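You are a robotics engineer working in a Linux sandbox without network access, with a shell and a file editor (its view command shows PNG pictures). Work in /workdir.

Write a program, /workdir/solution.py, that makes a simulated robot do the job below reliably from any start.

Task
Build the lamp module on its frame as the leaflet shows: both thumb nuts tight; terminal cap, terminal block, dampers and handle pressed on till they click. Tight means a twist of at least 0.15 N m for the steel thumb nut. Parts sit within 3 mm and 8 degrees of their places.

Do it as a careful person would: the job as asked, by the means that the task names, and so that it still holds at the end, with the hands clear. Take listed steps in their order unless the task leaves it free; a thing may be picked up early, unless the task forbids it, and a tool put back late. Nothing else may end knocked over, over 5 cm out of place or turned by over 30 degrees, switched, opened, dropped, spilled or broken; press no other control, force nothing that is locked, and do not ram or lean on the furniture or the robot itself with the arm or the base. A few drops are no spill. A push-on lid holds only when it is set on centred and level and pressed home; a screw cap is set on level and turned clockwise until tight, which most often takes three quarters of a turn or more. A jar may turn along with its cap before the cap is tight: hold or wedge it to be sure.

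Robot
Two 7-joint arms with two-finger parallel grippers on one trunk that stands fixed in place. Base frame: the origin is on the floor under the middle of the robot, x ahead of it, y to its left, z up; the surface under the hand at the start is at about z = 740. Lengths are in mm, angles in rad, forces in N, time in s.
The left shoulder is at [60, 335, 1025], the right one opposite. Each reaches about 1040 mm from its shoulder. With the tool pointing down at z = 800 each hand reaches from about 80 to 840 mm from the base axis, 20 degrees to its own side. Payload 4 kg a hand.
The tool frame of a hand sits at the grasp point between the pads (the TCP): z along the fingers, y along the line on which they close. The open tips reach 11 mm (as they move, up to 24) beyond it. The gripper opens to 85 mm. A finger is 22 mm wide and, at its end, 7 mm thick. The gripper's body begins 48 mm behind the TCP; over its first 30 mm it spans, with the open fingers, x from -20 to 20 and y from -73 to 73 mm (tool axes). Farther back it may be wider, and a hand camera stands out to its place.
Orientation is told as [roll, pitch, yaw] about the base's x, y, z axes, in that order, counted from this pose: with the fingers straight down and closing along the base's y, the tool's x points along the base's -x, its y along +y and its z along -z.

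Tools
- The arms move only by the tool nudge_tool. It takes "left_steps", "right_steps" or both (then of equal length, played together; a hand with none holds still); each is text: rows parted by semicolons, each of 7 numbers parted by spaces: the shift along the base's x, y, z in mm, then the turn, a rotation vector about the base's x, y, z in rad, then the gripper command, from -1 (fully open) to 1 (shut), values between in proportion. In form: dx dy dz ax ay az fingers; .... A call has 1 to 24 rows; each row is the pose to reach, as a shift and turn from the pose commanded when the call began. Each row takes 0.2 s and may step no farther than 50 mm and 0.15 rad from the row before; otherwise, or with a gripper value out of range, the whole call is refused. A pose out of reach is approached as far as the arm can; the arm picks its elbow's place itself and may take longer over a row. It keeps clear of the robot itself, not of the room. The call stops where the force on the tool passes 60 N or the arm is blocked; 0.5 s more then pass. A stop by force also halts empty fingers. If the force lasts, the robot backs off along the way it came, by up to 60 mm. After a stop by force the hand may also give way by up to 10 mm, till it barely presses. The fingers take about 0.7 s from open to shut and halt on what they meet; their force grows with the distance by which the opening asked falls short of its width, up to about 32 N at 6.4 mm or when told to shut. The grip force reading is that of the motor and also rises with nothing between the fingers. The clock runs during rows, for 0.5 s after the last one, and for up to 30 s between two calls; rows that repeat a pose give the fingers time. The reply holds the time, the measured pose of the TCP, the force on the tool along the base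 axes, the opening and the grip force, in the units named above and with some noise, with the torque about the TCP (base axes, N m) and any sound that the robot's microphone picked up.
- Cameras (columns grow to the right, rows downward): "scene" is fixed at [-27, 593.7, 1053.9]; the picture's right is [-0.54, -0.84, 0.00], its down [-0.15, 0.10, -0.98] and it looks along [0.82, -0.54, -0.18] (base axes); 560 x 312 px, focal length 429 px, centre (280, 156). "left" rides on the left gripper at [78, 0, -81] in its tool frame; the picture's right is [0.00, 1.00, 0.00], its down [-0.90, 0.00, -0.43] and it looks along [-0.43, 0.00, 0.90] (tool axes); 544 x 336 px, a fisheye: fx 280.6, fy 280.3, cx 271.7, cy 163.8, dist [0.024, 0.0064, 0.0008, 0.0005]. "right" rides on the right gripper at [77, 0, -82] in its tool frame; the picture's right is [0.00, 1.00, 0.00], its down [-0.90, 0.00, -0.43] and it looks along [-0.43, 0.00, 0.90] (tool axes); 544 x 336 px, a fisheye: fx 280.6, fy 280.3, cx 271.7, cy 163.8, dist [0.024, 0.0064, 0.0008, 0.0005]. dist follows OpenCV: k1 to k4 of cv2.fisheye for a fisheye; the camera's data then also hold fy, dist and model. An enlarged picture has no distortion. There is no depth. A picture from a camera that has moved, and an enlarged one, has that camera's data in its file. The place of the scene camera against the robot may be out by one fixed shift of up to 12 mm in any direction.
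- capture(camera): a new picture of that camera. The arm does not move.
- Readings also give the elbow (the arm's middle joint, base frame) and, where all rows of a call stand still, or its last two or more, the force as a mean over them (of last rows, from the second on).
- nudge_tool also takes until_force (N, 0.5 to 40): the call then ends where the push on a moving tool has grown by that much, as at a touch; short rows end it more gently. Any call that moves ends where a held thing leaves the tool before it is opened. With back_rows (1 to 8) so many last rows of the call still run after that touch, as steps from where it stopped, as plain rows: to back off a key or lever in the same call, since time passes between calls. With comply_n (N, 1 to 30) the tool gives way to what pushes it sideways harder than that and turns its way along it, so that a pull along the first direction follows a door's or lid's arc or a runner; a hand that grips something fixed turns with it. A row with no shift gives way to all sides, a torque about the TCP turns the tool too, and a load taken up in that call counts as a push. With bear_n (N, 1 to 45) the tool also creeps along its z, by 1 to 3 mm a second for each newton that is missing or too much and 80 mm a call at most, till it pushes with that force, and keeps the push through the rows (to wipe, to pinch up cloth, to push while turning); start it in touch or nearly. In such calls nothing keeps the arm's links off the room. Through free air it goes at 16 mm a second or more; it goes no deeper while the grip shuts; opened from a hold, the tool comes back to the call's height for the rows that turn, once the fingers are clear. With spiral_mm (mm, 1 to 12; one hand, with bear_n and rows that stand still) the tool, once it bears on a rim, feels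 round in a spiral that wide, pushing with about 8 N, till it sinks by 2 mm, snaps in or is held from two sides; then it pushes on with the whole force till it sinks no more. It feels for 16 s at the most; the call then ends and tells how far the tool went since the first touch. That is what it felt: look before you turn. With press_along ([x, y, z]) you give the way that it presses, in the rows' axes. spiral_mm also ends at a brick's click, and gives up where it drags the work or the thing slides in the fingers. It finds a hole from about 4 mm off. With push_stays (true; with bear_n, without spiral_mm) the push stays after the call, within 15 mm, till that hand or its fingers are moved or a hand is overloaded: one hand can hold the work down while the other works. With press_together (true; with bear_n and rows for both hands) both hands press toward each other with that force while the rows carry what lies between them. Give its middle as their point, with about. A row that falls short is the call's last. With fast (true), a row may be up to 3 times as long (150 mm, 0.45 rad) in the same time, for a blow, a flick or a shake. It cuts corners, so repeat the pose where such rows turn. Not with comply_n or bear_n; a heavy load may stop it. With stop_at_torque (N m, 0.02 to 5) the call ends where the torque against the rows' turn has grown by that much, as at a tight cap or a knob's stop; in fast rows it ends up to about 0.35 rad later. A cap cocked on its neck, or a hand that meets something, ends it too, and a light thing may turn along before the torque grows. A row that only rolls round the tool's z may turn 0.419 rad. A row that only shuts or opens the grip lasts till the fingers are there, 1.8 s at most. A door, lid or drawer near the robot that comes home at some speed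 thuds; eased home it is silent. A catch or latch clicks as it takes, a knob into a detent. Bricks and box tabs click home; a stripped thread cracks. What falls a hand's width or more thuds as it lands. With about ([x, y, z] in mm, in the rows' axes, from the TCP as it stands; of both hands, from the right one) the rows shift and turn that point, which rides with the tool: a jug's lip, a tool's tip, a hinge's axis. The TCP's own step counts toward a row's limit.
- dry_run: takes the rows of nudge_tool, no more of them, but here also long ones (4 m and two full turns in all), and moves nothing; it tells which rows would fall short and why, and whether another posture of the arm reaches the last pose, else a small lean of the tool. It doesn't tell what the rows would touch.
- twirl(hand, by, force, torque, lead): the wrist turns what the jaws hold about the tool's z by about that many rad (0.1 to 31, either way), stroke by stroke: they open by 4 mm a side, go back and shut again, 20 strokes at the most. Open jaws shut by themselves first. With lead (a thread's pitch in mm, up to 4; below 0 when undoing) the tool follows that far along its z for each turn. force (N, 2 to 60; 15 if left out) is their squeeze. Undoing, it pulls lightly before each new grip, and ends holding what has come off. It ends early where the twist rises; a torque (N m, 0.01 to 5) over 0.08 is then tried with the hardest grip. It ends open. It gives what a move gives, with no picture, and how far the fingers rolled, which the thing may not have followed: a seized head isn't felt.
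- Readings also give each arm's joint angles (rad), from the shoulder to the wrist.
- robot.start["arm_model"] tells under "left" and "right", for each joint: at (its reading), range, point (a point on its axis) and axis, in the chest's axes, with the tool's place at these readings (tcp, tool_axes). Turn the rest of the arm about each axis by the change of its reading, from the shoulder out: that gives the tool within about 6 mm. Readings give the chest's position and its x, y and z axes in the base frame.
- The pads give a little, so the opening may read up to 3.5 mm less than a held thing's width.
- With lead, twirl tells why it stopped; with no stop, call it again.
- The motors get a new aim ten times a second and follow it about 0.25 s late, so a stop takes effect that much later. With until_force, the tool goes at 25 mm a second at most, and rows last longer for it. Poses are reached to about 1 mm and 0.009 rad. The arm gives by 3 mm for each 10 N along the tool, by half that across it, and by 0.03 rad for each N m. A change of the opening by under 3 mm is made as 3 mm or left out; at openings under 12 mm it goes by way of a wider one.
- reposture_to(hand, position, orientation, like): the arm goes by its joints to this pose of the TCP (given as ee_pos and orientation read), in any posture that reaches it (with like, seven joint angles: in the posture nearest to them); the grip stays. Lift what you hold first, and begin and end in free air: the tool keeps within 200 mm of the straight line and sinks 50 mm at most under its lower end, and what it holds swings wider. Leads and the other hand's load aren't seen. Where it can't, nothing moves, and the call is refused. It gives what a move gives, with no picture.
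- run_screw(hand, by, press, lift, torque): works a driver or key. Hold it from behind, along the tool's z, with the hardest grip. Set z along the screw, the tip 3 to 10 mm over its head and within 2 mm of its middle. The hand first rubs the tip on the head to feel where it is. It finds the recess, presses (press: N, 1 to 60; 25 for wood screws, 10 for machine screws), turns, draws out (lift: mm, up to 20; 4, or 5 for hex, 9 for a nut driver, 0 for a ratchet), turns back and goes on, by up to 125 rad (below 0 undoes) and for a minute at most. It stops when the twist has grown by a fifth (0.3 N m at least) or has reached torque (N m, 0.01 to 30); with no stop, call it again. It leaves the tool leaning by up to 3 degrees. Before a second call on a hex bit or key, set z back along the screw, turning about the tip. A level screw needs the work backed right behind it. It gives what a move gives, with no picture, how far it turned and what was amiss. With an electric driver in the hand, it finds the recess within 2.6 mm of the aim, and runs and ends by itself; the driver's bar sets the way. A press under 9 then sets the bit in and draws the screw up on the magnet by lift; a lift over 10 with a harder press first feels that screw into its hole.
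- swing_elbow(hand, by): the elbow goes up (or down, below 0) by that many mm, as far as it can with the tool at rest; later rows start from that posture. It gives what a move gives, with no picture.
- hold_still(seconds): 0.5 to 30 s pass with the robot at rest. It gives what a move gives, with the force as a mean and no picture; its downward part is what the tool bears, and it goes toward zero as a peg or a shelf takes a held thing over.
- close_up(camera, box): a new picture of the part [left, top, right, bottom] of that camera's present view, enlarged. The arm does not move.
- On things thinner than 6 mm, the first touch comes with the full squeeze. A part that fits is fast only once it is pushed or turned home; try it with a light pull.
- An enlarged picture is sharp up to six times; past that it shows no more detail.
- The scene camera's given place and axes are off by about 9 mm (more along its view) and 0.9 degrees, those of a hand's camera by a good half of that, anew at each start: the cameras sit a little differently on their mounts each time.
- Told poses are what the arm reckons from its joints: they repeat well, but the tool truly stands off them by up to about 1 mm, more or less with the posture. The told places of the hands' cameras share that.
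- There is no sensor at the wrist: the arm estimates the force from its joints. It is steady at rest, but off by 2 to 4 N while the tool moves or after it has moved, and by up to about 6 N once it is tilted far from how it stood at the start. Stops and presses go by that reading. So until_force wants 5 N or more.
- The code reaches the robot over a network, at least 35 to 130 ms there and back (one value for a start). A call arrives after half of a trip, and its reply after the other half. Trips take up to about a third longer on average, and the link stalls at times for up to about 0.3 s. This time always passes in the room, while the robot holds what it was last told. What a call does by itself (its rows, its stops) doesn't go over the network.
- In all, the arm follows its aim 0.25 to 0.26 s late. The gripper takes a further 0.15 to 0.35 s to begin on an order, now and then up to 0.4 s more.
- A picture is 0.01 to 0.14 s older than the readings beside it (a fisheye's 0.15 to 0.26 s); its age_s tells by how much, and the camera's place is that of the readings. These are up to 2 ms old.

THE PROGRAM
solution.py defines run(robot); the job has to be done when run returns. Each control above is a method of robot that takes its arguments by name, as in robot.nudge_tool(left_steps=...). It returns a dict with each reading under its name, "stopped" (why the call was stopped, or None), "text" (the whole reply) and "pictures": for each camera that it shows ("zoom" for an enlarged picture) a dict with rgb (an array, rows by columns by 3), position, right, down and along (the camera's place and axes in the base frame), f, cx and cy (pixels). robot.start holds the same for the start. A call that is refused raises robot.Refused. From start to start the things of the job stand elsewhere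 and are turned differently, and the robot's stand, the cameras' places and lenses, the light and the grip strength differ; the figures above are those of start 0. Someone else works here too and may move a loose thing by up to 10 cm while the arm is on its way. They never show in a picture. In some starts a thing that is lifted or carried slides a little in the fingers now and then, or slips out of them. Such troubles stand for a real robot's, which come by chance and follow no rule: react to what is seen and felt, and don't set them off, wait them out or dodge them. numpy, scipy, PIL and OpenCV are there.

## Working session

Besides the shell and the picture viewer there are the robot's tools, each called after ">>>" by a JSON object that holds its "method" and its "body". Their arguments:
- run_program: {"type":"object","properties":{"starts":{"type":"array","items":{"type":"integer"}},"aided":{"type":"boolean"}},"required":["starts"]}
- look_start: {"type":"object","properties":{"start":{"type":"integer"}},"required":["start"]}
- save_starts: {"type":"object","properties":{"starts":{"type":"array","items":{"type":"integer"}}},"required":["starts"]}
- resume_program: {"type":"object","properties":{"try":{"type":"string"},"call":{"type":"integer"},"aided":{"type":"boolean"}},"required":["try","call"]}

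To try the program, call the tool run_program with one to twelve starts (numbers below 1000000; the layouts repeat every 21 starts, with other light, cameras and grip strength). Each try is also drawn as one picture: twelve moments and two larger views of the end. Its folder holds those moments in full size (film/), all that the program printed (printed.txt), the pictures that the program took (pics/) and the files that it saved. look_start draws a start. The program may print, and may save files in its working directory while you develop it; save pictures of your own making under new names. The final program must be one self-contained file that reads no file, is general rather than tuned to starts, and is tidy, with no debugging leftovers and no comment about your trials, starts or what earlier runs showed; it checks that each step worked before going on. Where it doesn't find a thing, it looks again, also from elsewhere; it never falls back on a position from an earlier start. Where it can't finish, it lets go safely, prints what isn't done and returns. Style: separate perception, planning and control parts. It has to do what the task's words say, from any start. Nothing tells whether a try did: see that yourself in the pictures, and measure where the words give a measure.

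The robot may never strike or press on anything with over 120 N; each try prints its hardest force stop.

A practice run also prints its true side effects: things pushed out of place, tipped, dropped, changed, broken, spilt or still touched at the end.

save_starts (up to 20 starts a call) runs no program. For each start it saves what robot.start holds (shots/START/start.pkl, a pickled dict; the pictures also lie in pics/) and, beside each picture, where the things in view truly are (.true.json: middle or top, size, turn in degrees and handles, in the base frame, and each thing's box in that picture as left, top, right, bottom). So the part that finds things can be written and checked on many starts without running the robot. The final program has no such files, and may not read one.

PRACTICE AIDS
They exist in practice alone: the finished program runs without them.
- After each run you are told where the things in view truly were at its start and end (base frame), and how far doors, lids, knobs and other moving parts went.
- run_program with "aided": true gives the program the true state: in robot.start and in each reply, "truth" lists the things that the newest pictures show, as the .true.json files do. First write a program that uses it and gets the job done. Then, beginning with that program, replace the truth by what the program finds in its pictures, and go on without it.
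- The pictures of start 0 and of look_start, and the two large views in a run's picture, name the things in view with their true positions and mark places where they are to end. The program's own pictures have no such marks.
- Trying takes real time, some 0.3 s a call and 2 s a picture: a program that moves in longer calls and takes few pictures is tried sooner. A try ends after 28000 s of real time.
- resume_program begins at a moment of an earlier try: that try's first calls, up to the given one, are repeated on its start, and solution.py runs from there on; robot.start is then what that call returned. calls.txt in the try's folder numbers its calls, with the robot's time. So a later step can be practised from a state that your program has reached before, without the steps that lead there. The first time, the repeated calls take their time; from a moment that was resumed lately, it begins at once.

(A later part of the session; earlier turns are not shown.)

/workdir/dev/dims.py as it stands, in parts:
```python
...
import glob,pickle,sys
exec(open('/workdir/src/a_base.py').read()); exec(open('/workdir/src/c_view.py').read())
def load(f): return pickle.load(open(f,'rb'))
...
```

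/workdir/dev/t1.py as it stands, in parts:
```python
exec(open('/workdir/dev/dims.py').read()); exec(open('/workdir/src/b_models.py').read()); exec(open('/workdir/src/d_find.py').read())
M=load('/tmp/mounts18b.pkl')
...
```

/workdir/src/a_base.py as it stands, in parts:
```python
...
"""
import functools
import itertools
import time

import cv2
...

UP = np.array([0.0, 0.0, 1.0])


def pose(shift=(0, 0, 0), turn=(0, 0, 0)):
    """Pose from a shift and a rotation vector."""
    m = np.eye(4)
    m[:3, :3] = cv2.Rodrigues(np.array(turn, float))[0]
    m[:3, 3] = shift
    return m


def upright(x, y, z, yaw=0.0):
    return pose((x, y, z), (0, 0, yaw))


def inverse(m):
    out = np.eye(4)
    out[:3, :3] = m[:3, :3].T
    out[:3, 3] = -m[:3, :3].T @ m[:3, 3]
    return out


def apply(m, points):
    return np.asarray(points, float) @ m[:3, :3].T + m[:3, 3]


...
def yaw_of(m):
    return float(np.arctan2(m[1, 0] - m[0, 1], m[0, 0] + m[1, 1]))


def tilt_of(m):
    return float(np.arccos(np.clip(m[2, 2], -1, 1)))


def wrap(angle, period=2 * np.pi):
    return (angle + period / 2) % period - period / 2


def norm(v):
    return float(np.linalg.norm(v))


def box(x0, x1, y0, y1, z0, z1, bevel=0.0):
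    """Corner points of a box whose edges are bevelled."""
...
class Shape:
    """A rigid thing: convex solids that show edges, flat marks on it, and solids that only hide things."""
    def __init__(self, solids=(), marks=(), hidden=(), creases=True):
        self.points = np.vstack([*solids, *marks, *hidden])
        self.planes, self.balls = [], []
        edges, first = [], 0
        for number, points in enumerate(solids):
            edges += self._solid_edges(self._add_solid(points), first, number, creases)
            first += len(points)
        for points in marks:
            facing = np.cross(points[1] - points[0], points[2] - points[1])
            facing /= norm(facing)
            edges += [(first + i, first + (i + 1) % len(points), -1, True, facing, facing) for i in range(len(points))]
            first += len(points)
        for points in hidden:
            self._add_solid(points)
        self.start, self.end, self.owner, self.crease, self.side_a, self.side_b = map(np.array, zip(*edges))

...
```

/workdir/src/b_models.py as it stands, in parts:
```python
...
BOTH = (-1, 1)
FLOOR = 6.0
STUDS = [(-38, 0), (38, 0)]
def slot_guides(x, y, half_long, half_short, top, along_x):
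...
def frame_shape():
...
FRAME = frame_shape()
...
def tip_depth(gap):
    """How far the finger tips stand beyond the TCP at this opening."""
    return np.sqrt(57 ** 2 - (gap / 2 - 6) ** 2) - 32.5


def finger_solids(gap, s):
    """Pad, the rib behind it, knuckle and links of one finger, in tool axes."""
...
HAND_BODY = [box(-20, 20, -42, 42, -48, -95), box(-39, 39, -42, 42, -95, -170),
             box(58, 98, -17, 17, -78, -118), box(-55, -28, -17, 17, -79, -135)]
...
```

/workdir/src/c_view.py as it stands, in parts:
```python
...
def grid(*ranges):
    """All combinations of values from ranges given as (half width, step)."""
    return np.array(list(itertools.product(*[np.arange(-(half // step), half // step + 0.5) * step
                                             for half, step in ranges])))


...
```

View /tmp/m.png

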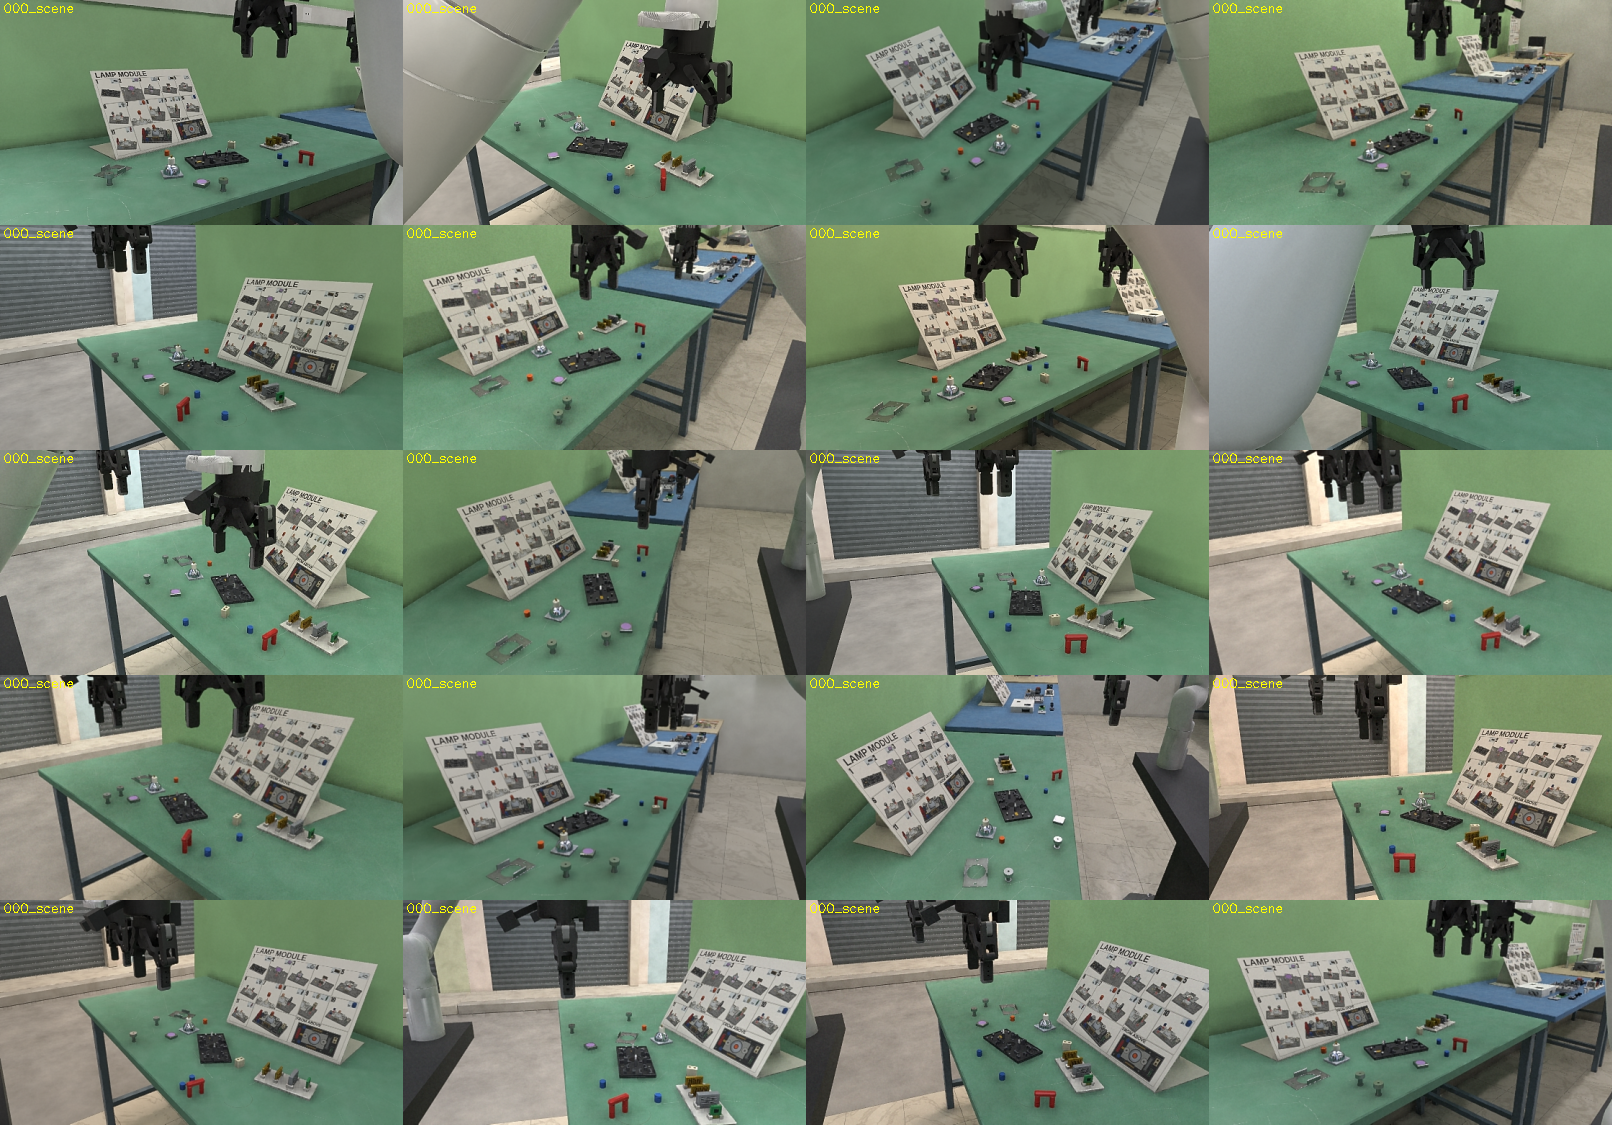

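```bash
cd /workdir && python3 - <<'EOF'
import re
p='src/a_base.py'; s=open(p).read()
s=s.replace('''import functools
import itertools
import time
''','''import dataclasses
import functools
import itertools
''')
s=s.replace('''        self.planes, self.balls = [], []
''','''        self.bodies, self.planes, self.balls = [*solids, *hidden], [], []
''')
s=s.replace('''UP = np.array([0.0, 0.0, 1.0])
''','''UP = np.array([0.0, 0.0, 1.0])
DOWN = np.diag([-1.0, 1.0, -1.0, 1.0])      # the tool's axes at orientation zero
''')
s=s.replace('''def upright(x, y, z, yaw=0.0):
    return pose((x, y, z), (0, 0, yaw))
''','''def upright(x, y, z, yaw=0.0):
    return pose((x, y, z), (0, 0, yaw))


def raised(m, height):
    return pose((0, 0, height)) @ m
''')
s=s.replace('''    return float(np.arctan2(m[1, 0] - m[0, 1], m[0, 0] + m[1, 1]))''','''    return np.arctan2(m[..., 1, 0] - m[..., 0, 1], m[..., 0, 0] + m[..., 1, 1])''')
s=s.replace('''    return float(np.arccos(np.clip(m[2, 2], -1, 1)))''','''    return np.arccos(np.clip(m[..., 2, 2], -1, 1))''')
open(p,'w').write(s)
EOF
cat > src/b_parts.py <<'EOF'


# ======================================================================================================
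# The parts and the leaflet's steps
# ======================================================================================================

@dataclasses.dataclass(frozen=True)
class Faces:
    """Two opposite faces by which a part may be gripped.  A round part has lines for faces."""
    heading: float              # the way in which the fingers close, in the part's axes
    width: float
    half_length: float
    low: float
    high: float
    floor: float = -np.inf      # the fingers stay above this height on the part


@dataclasses.dataclass(frozen=True, eq=False)
class Kind:
    name: str
    shape: Shape
    ways: int                   # so many turns about its upright axis fit the seat alike
    faces: tuple
    entry: float                # so high above its seat it first meets guides, pins or studs
    fastening: str = "loose"    # or "click", or "thread"
    sidestep: tuple = (0, 0)    # it comes down this far beside its seat, to pass its neighbours

    @property
    def is_round(self):
        return self.ways == ROUND

    @property
    def turns(self):
        return np.array([upright(0, 0, 0, k * 2 * np.pi / self.ways) for k in range(self.ways)])


ROUND = 24
ALONG_X, ALONG_Y = 0.0, np.pi / 2

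GLASS = Kind("front glass", GLASS_SHAPE, 4, (Faces(ALONG_Y, 32, 15, 1, 9),), 3.5)
LAMP = Kind("lamp", LAMP_SHAPE, 4, tuple(Faces(k * np.pi / 12, 18, 0, 32, 47, 33.5) for k in range(6)), 6.5)
SCREEN = Kind("vent screen", SCREEN_SHAPE, 2, (Faces(ALONG_X, 40, 2, 1, 27), Faces(ALONG_Y, 6, 19, 1, 27)), 10.5)
PLATE = Kind("clamp plate", PLATE_SHAPE, 2, (Faces(ALONG_Y, 58, 17, 0, 14),), 13)
NUT = Kind("thumb nut", NUT_SHAPE, ROUND, (Faces(ALONG_Y, 22.6, 0, 20, 30, 18),), 10, "thread")
CAP = Kind("terminal cap", CAP_SHAPE, ROUND, (Faces(ALONG_Y, 16, 0, 1, 15),), 8.5, "click")
DUCT = Kind("air duct", DUCT_SHAPE, 2, (Faces(ALONG_X, 44, 5, 1, 31), Faces(ALONG_Y, 11, 21, 1, 31)), 9.5,
            sidestep=(3, 0))
BLOCK = Kind("terminal block", BLOCK_SHAPE, 2, (Faces(ALONG_X, 15, 11, 1, 23), Faces(ALONG_Y, 24, 7, 1, 23)), 6.5, "click")
CARD = Kind("hour counter card", CARD_SHAPE, 2, (Faces(ALONG_Y, 5.5, 10, 1, 27),), 9.5)
DAMPER = Kind("damper", DAMPER_SHAPE, ROUND, (Faces(ALONG_Y, 15, 0, 1, 15),), 10, "click", sidestep=(-3, 0))
HANDLE = Kind("handle", HANDLE_SHAPE, 2, (Faces(ALONG_X, 12, 21, 29, 38), Faces(ALONG_Y, 46, 4, 30, 37)), 10, "click")

# The kind of part and its seat in the frame's axes, in the leaflet's order.
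STEPS = [(GLASS, upright(0, 0, FLOOR)),
         (LAMP, upright(0, 0, 19)),
         *[(SCREEN, upright(0, s * 35.5, FLOOR)) for s in BOTH],
         (PLATE, upright(0, 0, 25.2)),
         *[(NUT, upright(x, y, 28)) for x, y in STUDS],
         (CAP, upright(0, 0, 67)),
         (DUCT, upright(56, 0, FLOOR, np.pi / 2)),
         (BLOCK, upright(76, 20, FLOOR)),
         (CARD, upright(76, -20, FLOOR, np.pi / 2)),
         *[(DAMPER, upright(-54, s * 31, FLOOR)) for s in BOTH],
         (HANDLE, upright(-70, 0, FLOOR))]
EOF
python3 - <<'EOF'
import re
p='/workdir/src/b_models.py'; s=open(p).read()
for n in 'GLASS LAMP SCREEN PLATE NUT CAP DUCT BLOCK CARD DAMPER HANDLE FRAME'.split():
    s=re.sub(r'^%s = '%n,'%s_SHAPE = '%n,s,flags=re.M)
s=s.replace('''FRAME_SHAPE = frame_shape()
''','''def holder_shape():
    slots = [(-55, 20.6, 3.1), (-20, 20.6, 3.1), (17, 22.6, 6.1), (54.5, 11.6, 3.1)]
    guides = [wall for x, half_long, half_short in slots for wall in slot_guides(x, 0, half_long + 0.5, half_short + 0.5, 17.5, False)]
    return Shape([box(-72, 72, -35, 35, 0, 7.5, 0.8)], hidden=guides, creases=False)


FRAME_SHAPE = frame_shape()
HOLDER_SHAPE = holder_shape()
''')
open(p,'w').write(s)
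EOF
cat > src/f_plan.py <<'EOF'


# ======================================================================================================
# Planning: reach, clearance and the choice of a grasp
# ======================================================================================================

SIDES = {"left": 1, "right": -1}
WRIST_LENGTH = 309.5        # from the wrist joint to the TCP
WRIST_REACH = 722.0         # from the shoulder, with the elbow still a little bent
YAW_RANGE = 2.3             # either way from the middle of the last joint's range


def wrist_offset(side, tools):
    return tools[..., :3, 3] - WRIST_LENGTH * tools[..., :3, 2] - [60, 335 * SIDES[side], 1025]


def middle_yaw(side, tools):
    offset = wrist_offset(side, tools)
    return 2.75 * SIDES[side] + np.arctan2(offset[..., 1], offset[..., 0])


def wrist_roll(side, tools):
    """How far the last joint stands from the middle of its range."""
    return wrap(yaw_of(tools @ DOWN) - middle_yaw(side, tools))


def within_reach(side, tools, reach=WRIST_REACH):
    """Leans tool poses about their TCP until the arm reaches them.  Returns them with the angles that took."""
    tools, total = np.array(tools).reshape(-1, 4, 4), 0.0
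    for _ in range(3):
        offset = wrist_offset(side, tools)
        distance = np.linalg.norm(offset, axis=1, keepdims=True)
        axis = np.cross(tools[:, :3, 2], offset / distance)
        turn = axis / ((axis ** 2).sum(1, keepdims=True) + 1e-3) * np.maximum(distance - reach, 0) / WRIST_LENGTH
        tools[:, :3, :3] = Rotation.from_rotvec(turn).as_matrix() @ tools[:, :3, :3]
        total = total + np.linalg.norm(turn, axis=1)
    return tools, total


def posture_costs(side, tools, most_lean):
    """The nearest poses that the arm reaches, and how awkward each is; infinite where it can't be done."""
    distance = np.linalg.norm(wrist_offset(side, tools), axis=-1).ravel()
    reached, lean = within_reach(side, tools)
    offset, roll = wrist_offset(side, reached), np.abs(wrist_roll(side, reached))
    outward = (reached[:, :2, 2] * offset[:, :2]).sum(1) / np.linalg.norm(offset[:, :2], axis=1)
    cost = (np.clip(distance - 690, 0, 32) / 35) ** 2 + (lean / 0.04) ** 2 + (np.maximum(roll - 1.5, 0) / 1.2) ** 2
    cost[(lean > most_lean) | (roll > YAW_RANGE) | (outward < -0.4) | (reached[:, 2, 2] > -0.55)] = np.inf
    return reached.reshape(tools.shape), cost.reshape(tools.shape[:-2])


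def wire_points(points, spacing):
    """Points along all edges of a convex solid."""
    corners = ConvexHull(points).simplices
    pairs = np.unique(np.sort(np.vstack([corners[:, :2], corners[:, 1:], corners[:, ::2]]), axis=1), axis=0)
    return np.vstack([np.linspace(a, b, int(norm(b - a) / spacing) + 2) for a, b in points[pairs]])


@functools.lru_cache(maxsize=64)
def hand_cloud(*gaps):
    """Points that outline the hand at each of these openings, in tool axes."""
    clouds = [wire_points(solid, spacing) for gap in gaps for s in BOTH
              for solid, spacing in zip(finger_solids(gap, s), (2.5, 2.5, 4, 6))]
    cloud = np.vstack(clouds + [wire_points(solid, 9) for solid in HAND_BODY])
    return cloud[np.unique((cloud / 1.5).round(), axis=0, return_index=True)[1]]


class Relief:
    """The heights of all that stands round a site, grown by several margins."""

    CELL, HALF = 0.5, 160
    MARGINS = ((0.5, 0.5), (1.5, 1.2), (3.0, 1.8), (6.0, 2.4))      # sideways and upward
    COSTS = (0.0, 0.4, 1.5, 4.0, np.inf)                            # by the number of margins broken

    def __init__(self, site, table, obstacles):
        self.corner = site[:2, 3] - self.HALF
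        heights = np.full((int(2 * self.HALF / self.CELL),) * 2, table, np.float32)
        for shape, place in obstacles:
            for body, planes in zip(shape.bodies, shape.planes):
                self._raise(heights, apply(place, body), planes @ inverse(place))
        sizes = [2 * int(side / self.CELL) + 1 for side, _ in self.MARGINS]
        self.levels = np.dstack([cv2.dilate(heights, cv2.getStructuringElement(cv2.MORPH_ELLIPSE, (size, size))) + up
                                 for size, (_, up) in zip(sizes, self.MARGINS)])

    def _cells(self, points):
        return np.clip(((points[:, :2] - self.corner) / self.CELL).round().astype(int), 0, int(2 * self.HALF / self.CELL) - 1)

    def _raise(self, heights, points, planes):
        cells = self._cells(points)
        window = np.s_[cells[:, 0].min():cells[:, 0].max() + 1, cells[:, 1].min():cells[:, 1].max() + 1]
        spots = np.moveaxis(np.mgrid[window], 0, -1) * self.CELL + self.corner
        slant = np.where(np.abs(planes[:, 2]) < 1e-6, 1e-6, planes[:, 2])
        crossing = -(spots @ planes[:, :2].T + planes[:, 3]) / slant
        top, bottom = crossing[..., slant > 0].min(-1), crossing[..., slant < 0].max(-1)
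        heights[window] = np.maximum(heights[window], np.where(top > bottom, top, -np.inf))

    def rise_needed(self, points):
        """How far the points have to go up to keep each of the margins."""
        cells = self._cells(points)
        return (self.levels[cells[:, 0], cells[:, 1]] - points[:, 2:]).max(0)

    def cost(self, tool, cloud):
        return self.COSTS[int((self.rise_needed(apply(tool, cloud)) > 0).sum())]


@dataclasses.dataclass
class Grasp:
    part_tool: np.ndarray
    width: float
    cost: float

    @property
    def open_gap(self):
        return min(max(self.width + 10, 14), 85)

    @property
    def release_gap(self):
        return max(self.width + 5, 13)


@functools.lru_cache(maxsize=None)
def grasps_of(kind, most_lean=0.65):
    """The grasps that put enough of the pads on the part.  Central, upright ones that the camera sees from above are best."""
    found = []
    for faces in kind.faces:
        along = np.arange(-faces.half_length, faces.half_length + 0.1)
        spots = np.array([(u, 0, z) for u in along for z in np.arange(faces.low + 0.25, faces.high, 0.5)])
        spot_area = 0.5 * max(1, 8 / len(along))
        pad_half = 10.0 if faces.half_length else 7.5
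        leans = [0.0] if kind.fastening == "thread" else grid((most_lean, 0.09))[:, 0]
        offsets = grid((faces.half_length + 7.5, 2.5 if faces.half_length < 12 else 4))[:, 0]
        for lean, u, z in itertools.product(leans, offsets, np.arange(faces.high - 3, max(faces.low - 3, faces.high - 19), -1.5)):
            faces_tip = pose((u, 0, z), (0, lean, 0)) @ DOWN
            on_pad = apply(inverse(faces_tip), spots)
            covered = (np.abs(on_pad[:, 0]) < pad_half) & (on_pad[:, 2] < -0.5) & (on_pad[:, 2] > -36)
            area = covered.sum() * spot_area
            if area < 35 or z - 11 * abs(np.sin(lean)) < faces.floor:
                continue
            off_centre = abs(spots[covered, 0].mean()) + 0.3 * abs(on_pad[covered, 0].mean())
            cost = 90 / area + (off_centre / (10 if kind.fastening == "loose" else 5)) ** 2
            cost += (lean / 0.55) ** 2 + 0.6 * (0.66 - lean) ** 2
            part_tool = upright(0, 0, 0, faces.heading - ALONG_Y) @ faces_tip @ pose((0, 0, -tip_depth(faces.width)))
            found.append(Grasp(part_tool, faces.width, cost))
    return found


@dataclasses.dataclass
class Site:
    """Where a grasp has to work: the poses that the part may have there, and what stands round it."""
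    places: np.ndarray
    relief: Relief
    is_pick: bool
    extra_costs: np.ndarray = 0.0

    def options(self, side, grasps):
        tools = self.places[None] @ np.array([grasp.part_tool for grasp in grasps])[:, None]
        tools, costs = posture_costs(side, tools, 0.14 if self.is_pick else 0.03)
        return tools, costs + self.extra_costs

    def best(self, grasp, tools, costs, bound):
        """The cheapest of one grasp's options once clearance is counted: (cost, number)."""
        cloud = hand_cloud(grasp.width, grasp.open_gap if self.is_pick else grasp.release_gap)
        best = (np.inf, 0)
        for number in np.argsort(costs):
            if costs[number] >= min(bound, best[0]):
                break
            best = min(best, (costs[number] + self.relief.cost(tools[number], cloud), number))
        return best


@dataclasses.dataclass
class Plan:
    side: str
    grasp: Grasp
    places: list        # the part's pose at each site
    cost: float


def plan_grasp(grasps, sites, sides=tuple(SIDES)):
    """The best hand and grasp that work at all the sites, or None."""
    plan, bound = None, 40.0
    options = {side: [site.options(side, grasps) for site in sites] for side in sides}
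    least = [(grasp.cost + sum(costs[k].min() for _, costs in options[side]), side, k)
             for side in sides for k, grasp in enumerate(grasps)]
    for cost, side, k in sorted(least):
        if cost >= bound:
            break
        places = []
        for site, (tools, costs) in reversed(list(zip(sites, options[side]))):
            cost -= costs[k].min()
            site_cost, number = site.best(grasps[k], tools[k], costs[k], bound - cost)
            cost += site_cost
            places.insert(0, site.places[number])
            if cost >= bound:
                break
        else:
            plan, bound = Plan(side, grasps[k], places, cost), cost
    return plan
EOF
cat > dev/lib.py <<'EOF'
import json,glob,pickle,sys,time
for f in sorted(glob.glob('/workdir/src/*.py')): exec(compile(open(f).read(),f,'exec'))
NAMES={'front glass':GLASS,'reflector lamp':LAMP,'vent screen':SCREEN,'clamp plate':PLATE,'steel thumb nut':NUT,'terminal cap':CAP,'air duct':DUCT,'terminal block':BLOCK,'hour counter card':CARD,'blue damper':DAMPER,'lamp handle':HANDLE}
def truth(n):
    seen={}
    for c in('scene','left','right'):
        for t in json.load(open(f'/workdir/shots/{n}/pics/000_{c}.true.json'))['things']: seen[(t['name'],tuple(t['centre']))]=t
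    return list(seen.values())
def layout(things):
    parts=[];frame=holder=None
    for t in things:
        p=upright(*t['centre'][:2],t['foot_top_z'][0],np.radians(t['yaw']))
        if t['name']=='lamp frame': frame=p@pose((-3.5,0,0))
        elif t['name']=='slotted parts holder': holder=p
        elif t['name'] in NAMES: parts.append((NAMES[t['name']],p))
    return frame,holder,parts
def load(f): return pickle.load(open(f,'rb'))
def montage(ims,cols,out='/tmp/m.png'):
    h=max(i.shape[0] for i in ims);w=max(i.shape[1] for i in ims)
    M=np.zeros((-(-len(ims)//cols)*h,cols*w,3),np.uint8)
    for k,i in enumerate(ims): M[k//cols*h:k//cols*h+i.shape[0],k%cols*w:k%cols*w+i.shape[1]]=i
    cv2.imwrite(out,M[:,:,::-1])
EOF
cat > dev/p1.py <<'EOF'
exec(open('/workdir/dev/lib.py').read())
for k in NAMES.values():
    t=time.time(); print(k.name,len(grasps_of(k)),round(time.time()-t,2))
print(len(hand_cloud(20,30)))
for n in map(int,sys.argv[1:]):
    frame,holder,parts=layout(truth(n))
    d=max(np.linalg.norm(wrist_offset('left',frame@upright(x,y,72)@DOWN)) for x,y in STUDS)
    pull=max(0,d-715); u=frame[:2,3]-[60,335]; frame[:2,3]-=u/norm(u)*pull
    print('start',n,len(parts),'pull',round(pull),frame[:2,3].round(),np.degrees(yaw_of(frame)).round())
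    built=[(FRAME_SHAPE,frame),(HOLDER_SHAPE,holder)]
    for kind,seat in STEPS:
        t=time.time()
        cand=[i for i,(k,p) in enumerate(parts) if k is kind]
        if not cand: continue
        k,p=parts.pop(cand[0])
        obst=built+[(k.shape,q) for k,q in parts]
        drops=[0,2,4,6] if kind is PLATE else [0]
        places=np.array([raised(frame@seat@w,d) for d in drops for w in kind.turns]); ex=np.array([d*.3 for d in drops for w in kind.turns])
        sites=[Site(p@kind.turns,Relief(p,740,obst),True),Site(places,Relief(frame@seat,740,obst),False,ex)]
        plan=plan_grasp(grasps_of(kind),sites)
        if plan is None: print('  ',kind.name,'NONE',round(time.time()-t,1))
        else:
            g=plan.grasp; tip=apply(g.part_tool,[0,0,tip_depth(g.width)])
            a,b=[q@g.part_tool for q in plan.places]
            ra,ea=within_reach(plan.side,a); rb,eb=within_reach(plan.side,b)
            lean=np.arcsin(-g.part_tool[2,0])
            print('   %-18s %-5s w%4.0f tip %s lean %5.2f cost %5.1f (g%4.1f c%.1f %.1f) d %3.0f %3.0f extra %.2f %.2f drop %.0f t%.1f'%(kind.name,plan.side,g.width,tip.round(1),-lean,plan.cost,g.cost,sites[0].relief.cost(ra[0],hand_cloud(g.width,g.open_gap)),sites[1].relief.cost(rb[0],hand_cloud(g.width,g.release_gap)),norm(wrist_offset(plan.side,a)),norm(wrist_offset(plan.side,b)),ea[0],eb[0],plan.places[1][2,3]-(frame@seat)[2,3],time.time()-t))
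        built.append((kind.shape,frame@seat))
EOF
python3 dev/p1.py 0 15 2
```

```text
front glass 826 0.04
lamp 1908 0.17
vent screen 2854 0.17
clamp plate 1654 0.09
thumb nut 25 0.0
terminal cap 710 0.03
air duct 3501 0.23
terminal block 3606 0.2
hour counter card 2003 0.12
damper 710 0.03
handle 1516 0.08
3232
start 0 14 pull 11 [706.  68.] -100.0
   front glass        left  w  32 tip [-4.   0.   4.5] lean  0.18 cost   1.8 (g 1.4 c0.0 0.4) d 511 692 extra 0.00 0.00 drop 0 t0.3
   lamp               left  w  18 tip [-0.  5. 35.] lean  0.09 cost   1.2 (g 1.2 c0.0 0.0) d 618 683 extra 0.00 0.00 drop 0 t0.1
   vent screen        right w  40 tip [ 0.  -7.5 13.5] lean  0.18 cost   2.0 (g 1.6 c0.0 0.4) d 688 691 extra 0.00 0.00 drop 0 t0.3
   vent screen        right w  40 tip [-0.   7.5 22.5] lean  0.36 cost   2.9 (g 2.2 c0.0 0.4) d 692 710 extra 0.00 0.00 drop 0 t0.3
   clamp plate        left  w  58 tip [-4.   0.   9.5] lean  0.27 cost   2.6 (g 1.4 c0.0 0.0) d 693 690 extra 0.00 0.00 drop 4 t0.4
   thumb nut          left  w  23 tip [ 2.5  0.  19.5] lean  0.00 cost   1.4 (g 1.4 c0.0 0.0) d 509 697 extra 0.00 0.00 drop 0 t0.1
   thumb nut          left  w  23 tip [ 2.5  0.  19.5] lean  0.00 cost   1.9 (g 1.4 c0.0 0.0) d 658 713 extra 0.00 0.00 drop 0 t0.1
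   terminal cap       left  w  16 tip [-5.  0.  6.] lean  0.36 cost   2.0 (g 1.6 c0.0 0.4) d 692 663 extra 0.00 0.00 drop 0 t0.4
   air duct           right w  44 tip [ 0.  -7.5 13. ] lean  0.09 cost   1.3 (g 1.1 c0.0 0.0) d 689 706 extra 0.00 0.00 drop 0 t0.2
   terminal block     left  w  24 tip [-7.5  0.  20. ] lean  0.45 cost   4.4 (g 2.7 c0.0 0.4) d 726 710 extra 0.02 0.00 drop 0 t0.4
   hour counter card  right w   6 tip [15.  0. 12.] lean  0.00 cost   2.9 (g 2.5 c0.0 0.4) d 675 689 extra 0.00 0.00 drop 0 t0.4
   damper             left  w  15 tip [0. 0. 6.] lean  0.09 cost   3.0 (g 1.5 c0.0 1.5) d 641 644 extra 0.00 0.00 drop 0 t2.5
   damper             left  w  15 tip [-7.5  0.   6. ] lean  0.18 cost   3.1 (g 1.6 c0.0 1.5) d 685 692 extra 0.00 0.00 drop 0 t1.4
   handle             left  w  46 tip [ 0.  0. 28.] lean  0.09 cost   1.7 (g 1.7 c0.0 0.0) d 676 689 extra 0.00 0.00 drop 0 t0.1
start 15 14 pull 42 [687.  78.] -59.0
   front glass        left  w  32 tip [4. 0. 6.] lean -0.09 cost   3.1 (g 2.2 c0.4 0.4) d 604 701 extra 0.00 0.00 drop 0 t0.4
   lamp               left  w  18 tip [-0.  5. 35.] lean  0.09 cost   1.2 (g 1.2 c0.0 0.0) d 686 671 extra 0.00 0.00 drop 0 t0.1
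   vent screen        right w  40 tip [ 0.  -7.5 13.5] lean  0.09 cost   2.2 (g 1.3 c0.0 0.4) d 713 681 extra 0.00 0.00 drop 0 t0.2
   vent screen        right w  40 tip [-0.   7.5 22.5] lean  0.36 cost   2.8 (g 2.2 c0.0 0.4) d 705 679 extra 0.00 0.00 drop 0 t0.2
   clamp plate        left  w  58 tip [-4.  0. 11.] lean  0.45 cost   4.6 (g 2.2 c0.0 0.0) d 729 575 extra 0.02 0.00 drop 4 t0.3
   thumb nut          left  w  23 tip [ 0.   0.  19.5] lean  0.00 cost   1.4 (g 1.4 c0.0 0.0) d 490 655 extra 0.00 0.00 drop 0 t0.1
   thumb nut          left  w  23 tip [ 5.  0. 18.] lean  0.00 cost   1.8 (g 1.5 c0.0 0.0) d 670 710 extra 0.00 0.00 drop 0 t0.1
   terminal cap       left  w  16 tip [0. 0. 3.] lean  0.09 cost   1.6 (g 1.2 c0.0 0.4) d 650 685 extra 0.00 0.00 drop 0 t0.7
   air duct           right w  11 tip [24.   0.  23.5] lean  0.09 cost  10.3 (g 6.2 c0.0 4.0) d 657 701 extra 0.00 0.00 drop 0 t0.4
   terminal block NONE 0.4
   hour counter card  right w   6 tip [15.   0.  13.5] lean  0.09 cost   3.2 (g 2.8 c0.0 0.4) d 662 690 extra 0.00 0.00 drop 0 t0.3
   damper             left  w  15 tip [2.5 0.  6. ] lean  0.09 cost   3.1 (g 1.6 c0.0 1.5) d 608 587 extra 0.00 0.00 drop 0 t3.4
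   damper             left  w  15 tip [0. 0. 6.] lean  0.09 cost   3.0 (g 1.5 c0.0 1.5) d 661 650 extra 0.00 0.00 drop 0 t2.5
   handle             left  w  46 tip [-2.5  0.  28. ] lean  0.36 cost   1.9 (g 1.9 c0.0 0.0) d 696 545 extra 0.00 0.00 drop 0 t0.2
start 2 14 pull 41 [693.  43.] -98.0
   front glass        left  w  32 tip [-4.   0.   4.5] lean  0.18 cost   1.8 (g 1.4 c0.0 0.4) d 530 685 extra 0.00 0.00 drop 0 t0.2
   lamp               left  w  18 tip [-0.  5. 35.] lean  0.09 cost   1.2 (g 1.2 c0.0 0.0) d 585 681 extra 0.00 0.00 drop 0 t0.1
   vent screen        right w  40 tip [ 0.  -7.5 13.5] lean  0.09 cost   1.8 (g 1.3 c0.0 0.4) d 697 685 extra 0.00 0.00 drop 0 t0.3
   vent screen        right w  40 tip [-0.   7.5 22.5] lean  0.36 cost   2.6 (g 2.2 c0.0 0.4) d 675 683 extra 0.00 0.00 drop 0 t0.3
   clamp plate        left  w  58 tip [0. 0. 8.] lean  0.09 cost   2.3 (g 1.0 c0.0 0.0) d 697 694 extra 0.00 0.00 drop 4 t0.4
   thumb nut          left  w  23 tip [ 0.  0. 18.] lean  0.00 cost   1.4 (g 1.4 c0.0 0.0) d 591 693 extra 0.00 0.00 drop 0 t0.1
   thumb nut          left  w  23 tip [ 2.5  0.  19.5] lean  0.00 cost   1.9 (g 1.4 c0.0 0.0) d 542 713 extra 0.00 0.00 drop 0 t0.1
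   terminal cap       left  w  16 tip [0. 0. 3.] lean  0.09 cost   1.6 (g 1.2 c0.0 0.4) d 648 686 extra 0.00 0.00 drop 0 t0.8
   air duct           right w  44 tip [ 0.  -7.5 13. ] lean  0.09 cost   1.1 (g 1.1 c0.0 0.0) d 682 685 extra 0.00 0.00 drop 0 t0.2
   terminal block     right w  24 tip [ 2.5  0.  12.5] lean  0.09 cost   1.3 (g 0.9 c0.4 0.0) d 626 694 extra 0.00 0.00 drop 0 t0.3
   hour counter card  right w   6 tip [15.  0. 12.] lean  0.00 cost   2.9 (g 2.5 c0.0 0.4) d 667 666 extra 0.00 0.00 drop 0 t0.5
   damper             left  w  15 tip [0. 0. 6.] lean  0.09 cost   3.0 (g 1.5 c0.0 1.5) d 585 636 extra 0.00 0.00 drop 0 t3.4
   damper             left  w  15 tip [-7.5  0.   6. ] lean  0.18 cost   3.1 (g 1.6 c0.0 1.5) d 656 689 extra 0.00 0.00 drop 0 t2.2
   handle             left  w  46 tip [ 0.  0. 28.] lean  0.36 cost   1.9 (g 1.9 c0.0 0.0) d 695 670 extra 0.00 0.00 drop 0 t0.1
```

```bash
cd /workdir && python3 - <<'EOF'
p='src/f_plan.py'; s=open(p).read()
s=s.replace('''        pad_half = 10.0 if faces.half_length else 7.5
        leans = [0.0] if kind.fastening == "thread" else grid((most_lean, 0.09))[:, 0]
        offsets = grid((faces.half_length + 7.5, 2.5 if faces.half_length < 12 else 4))[:, 0]
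''','''        pad_half = 8.5 if faces.half_length else 6.5
        leans = grid((most_lean, 0.09))[:, 0]
        offsets = grid((faces.half_length + 6, 2 if faces.half_length < 12 else 4))[:, 0]
        if kind.fastening == "thread":
            leans = offsets = [0.0]
''')
s=s.replace("off_centre = abs(spots[covered, 0].mean()) + 0.3 * abs(on_pad[covered, 0].mean())","off_centre = abs(spots[covered, 0].mean()) + 0.6 * abs(on_pad[covered, 0].mean())")
open(p,'w').write(s)
p='dev/p1.py'; s=open(p).read()
s=s.replace("        if not cand: continue\n","        if not cand: continue\n        if kind in(DAMPER,CAP,NUT,LAMP) and n!=0: parts.pop(cand[0]); built.append((kind.shape,frame@seat)); continue\n")
s=s.replace("            print('   %-18s","            if plan.cost>3.5 or n==0: print('   %-18s")
open(p,'w').write(s)
EOF
python3 dev/p1.py $(seq 0 19)
```

```text
front glass 784 0.04
lamp 2052 0.18
vent screen 2966 0.18
clamp plate 1486 0.08
thumb nut 5 0.0
terminal cap 742 0.04
air duct 3357 0.22
terminal block 4094 0.23
hour counter card 2263 0.13
damper 742 0.03
handle 1464 0.08
3232
start 0 14 pull 11 [706.  68.] -100.0
   front glass        left  w  32 tip [-4.   0.   4.5] lean  0.18 cost   2.0 (g 1.6 c0.0 0.4) d 511 692 extra 0.00 0.00 drop 0 t0.3
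   lamp               left  w  18 tip [ 0.  0. 35.] lean  0.09 cost   1.2 (g 1.2 c0.0 0.0) d 613 678 extra 0.00 0.00 drop 0 t0.1
   vent screen        right w  40 tip [ 0.  -4.  19.5] lean  0.18 cost   2.5 (g 2.1 c0.0 0.4) d 689 694 extra 0.00 0.00 drop 0 t0.4
   vent screen        right w  40 tip [-0.  8. 21.] lean  0.36 cost   3.1 (g 2.3 c0.0 0.4) d 692 710 extra 0.00 0.00 drop 0 t0.3
   clamp plate        left  w  58 tip [-4.   0.   9.5] lean  0.27 cost   2.9 (g 1.7 c0.0 0.0) d 693 690 extra 0.00 0.00 drop 4 t0.4
   thumb nut          left  w  23 tip [ 0.  0. 18.] lean  0.00 cost   1.4 (g 1.4 c0.0 0.0) d 509 699 extra 0.00 0.00 drop 0 t0.1
   thumb nut          left  w  23 tip [ 0.  0. 18.] lean  0.00 cost   1.9 (g 1.4 c0.0 0.0) d 657 715 extra 0.00 0.00 drop 0 t0.1
   terminal cap       left  w  16 tip [-4.  0.  6.] lean  0.36 cost   2.1 (g 1.7 c0.0 0.4) d 691 662 extra 0.00 0.00 drop 0 t0.4
   air duct           right w  44 tip [ 0.  -4.  14.5] lean  0.18 cost   1.5 (g 1.1 c0.0 0.4) d 691 690 extra 0.00 0.00 drop 0 t0.2
   terminal block     left  w  24 tip [-8.   0.  18.5] lean  0.45 cost   4.9 (g 3.2 c0.0 0.4) d 727 710 extra 0.02 0.00 drop 0 t0.4
   hour counter card  right w   6 tip [14.   0.  13.5] lean  0.18 cost   4.2 (g 3.8 c0.0 0.4) d 616 644 extra 0.00 0.00 drop 0 t0.5
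   damper             left  w  15 tip [0. 0. 6.] lean  0.09 cost   3.0 (g 1.5 c0.0 1.5) d 641 644 extra 0.00 0.00 drop 0 t2.5
   damper             left  w  15 tip [-6.  0.  6.] lean  0.18 cost   3.3 (g 1.8 c0.0 1.5) d 687 691 extra 0.00 0.00 drop 0 t1.5
   handle             left  w  46 tip [ 0.  0. 28.] lean  0.09 cost   1.7 (g 1.7 c0.0 0.0) d 676 689 extra 0.00 0.00 drop 0 t0.1
start 1 14 pull 22 [672.  43.] -62.0
   clamp plate        left  w  58 tip [0.  0.  9.5] lean  0.00 cost   3.7 (g 1.6 c0.0 0.0) d 732 683 extra 0.03 0.00 drop 2 t0.2
   hour counter card  right w   6 tip [12.   0.  13.5] lean  0.18 cost   4.2 (g 2.7 c0.0 1.5) d 628 630 extra 0.00 0.00 drop 0 t0.4
start 2 14 pull 41 [693.  43.] -98.0
   hour counter card  right w   6 tip [12.   0.  13.5] lean  0.09 cost   3.9 (g 2.4 c0.0 1.5) d 641 645 extra 0.00 0.00 drop 0 t0.5
start 3 14 pull 0 [683.  62.] -102.0
   vent screen        right w  40 tip [-0.  8. 21.] lean  0.27 cost   3.9 (g 2.5 c0.0 0.4) d 714 710 extra 0.00 0.00 drop 0 t0.4
   hour counter card  right w   6 tip [14.   0.  13.5] lean  0.18 cost   4.2 (g 3.8 c0.0 0.4) d 651 622 extra 0.00 0.00 drop 0 t0.4
start 4 14 pull 30 [696.  83.] -72.0Traceback (most recent call last):
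  File "/workdir/dev/p1.py", line 20, in <module>
    sites=[Site(p@kind.turns,Relief(p,740,obst),True),Site(places,Relief(frame@seat,740,obst),False,ex)]
                             ~~~~~~^^^^^^^^^^^^
  File "/workdir/src/f_plan.py", line 79, in __init__
    self._raise(heights, apply(place, body), planes @ inverse(place))
                         ~~~~~^^^^^^^^^^^^^
  File "/workdir/src/a_base.py", line 46, in apply
    return np.asarray(points, float) @ m[:3, :3].T + m[:3, 3]
                                       ~^^^^^^^^
TypeError: 'NoneType' object is not subscriptable
```

```bash
cd /workdir && python3 - <<'EOF'
p='dev/lib.py'; s=open(p).read()
s=s.replace("    return frame,holder,parts","""    if holder is None:
        d=[p for k,p in parts if k is DUCT][0]; holder=d@upright(0,17,-8,-np.pi/2)
    return frame,holder,parts""")
open(p,'w').write(s)
p='dev/p1.py'; s=open(p).read()
s=s.replace("plan.cost>3.5","plan.cost>4.3")
open(p,'w').write(s)
EOF
python3 dev/p1.py $(seq 4 19) | tail -n +13
```

```text
start 4 14 pull 30 [696.  83.] -72.0
   air duct           right w  11 tip [24.   0.  23.5] lean  0.00 cost   9.8 (g 7.2 c0.0 1.5) d 688 728 extra 0.00 0.02 drop 0 t0.5
start 5 14 pull 0 [668.  58.] -118.0
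   clamp plate        left  w  58 tip [-4.   0.   9.5] lean  0.27 cost   7.3 (g 1.7 c0.0 0.0) d 745 682 extra 0.07 0.00 drop 4 t0.7
start 6 14 pull 20 [687.  74.] -63.0
   air duct           right w  11 tip [24.   0.  23.5] lean  0.00 cost   9.6 (g 7.2 c0.0 1.5) d 696 725 extra 0.00 0.01 drop 0 t0.5
   hour counter card  right w   6 tip [12.  0. 15.] lean  0.27 cost   4.8 (g 3.3 c0.0 1.5) d 610 626 extra 0.00 0.00 drop 0 t0.4
start 7 14 pull 0 [701.  55.] -122.0
start 8 14 pull 24 [720.  85.] -114.0
start 9 14 pull 6 [673.  45.] -63.0
   hour counter card  right w   6 tip [14.  0. 12.] lean  0.00 cost   4.3 (g 2.8 c0.0 1.5) d 673 688 extra 0.00 0.00 drop 0 t0.4
start 10 14 pull 0 [669.  29.] -114.0
start 11 14 pull 0 [663.  45.] -86.0
start 12 14 pull 0 [678.  63.] -111.0
start 13 14 pull 30 [719.  87.] -116.0
   vent screen        right w  40 tip [-0.  8. 24.] lean  0.63 cost   4.3 (g 3.4 c0.0 0.4) d 674 715 extra 0.00 0.00 drop 0 t0.3
start 14 14 pull 7 [686.  66.] -68.0
   air duct           right w  11 tip [24.   0.  23.5] lean  0.00 cost   9.2 (g 7.2 c0.0 1.5) d 691 715 extra 0.00 0.00 drop 0 t0.3
   terminal block     left  w  24 tip [-10.   0.  20.] lean  0.54 cost  12.9 (g 4.9 c0.0 1.5) d 750 639 extra 0.09 0.00 drop 0 t0.7
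start 15 14 pull 42 [687.  78.] -59.0
   clamp plate        left  w  58 tip [-4.   0.   9.5] lean  0.45 cost   4.9 (g 1.9 c0.0 0.0) d 729 575 extra 0.02 0.00 drop 6 t0.3
   air duct           right w  11 tip [24.   0.  23.5] lean  0.09 cost  11.6 (g 7.5 c0.0 4.0) d 657 701 extra 0.00 0.00 drop 0 t0.3
   terminal block NONE 0.5
start 16 14 pull 20 [698.  37.] -121.0
start 17 14 pull 0 [680.  22.] -99.0
start 18 14 pull 0 [657.  30.] -74.0
start 19 14 pull 0 [689.  53.] -109.0
```

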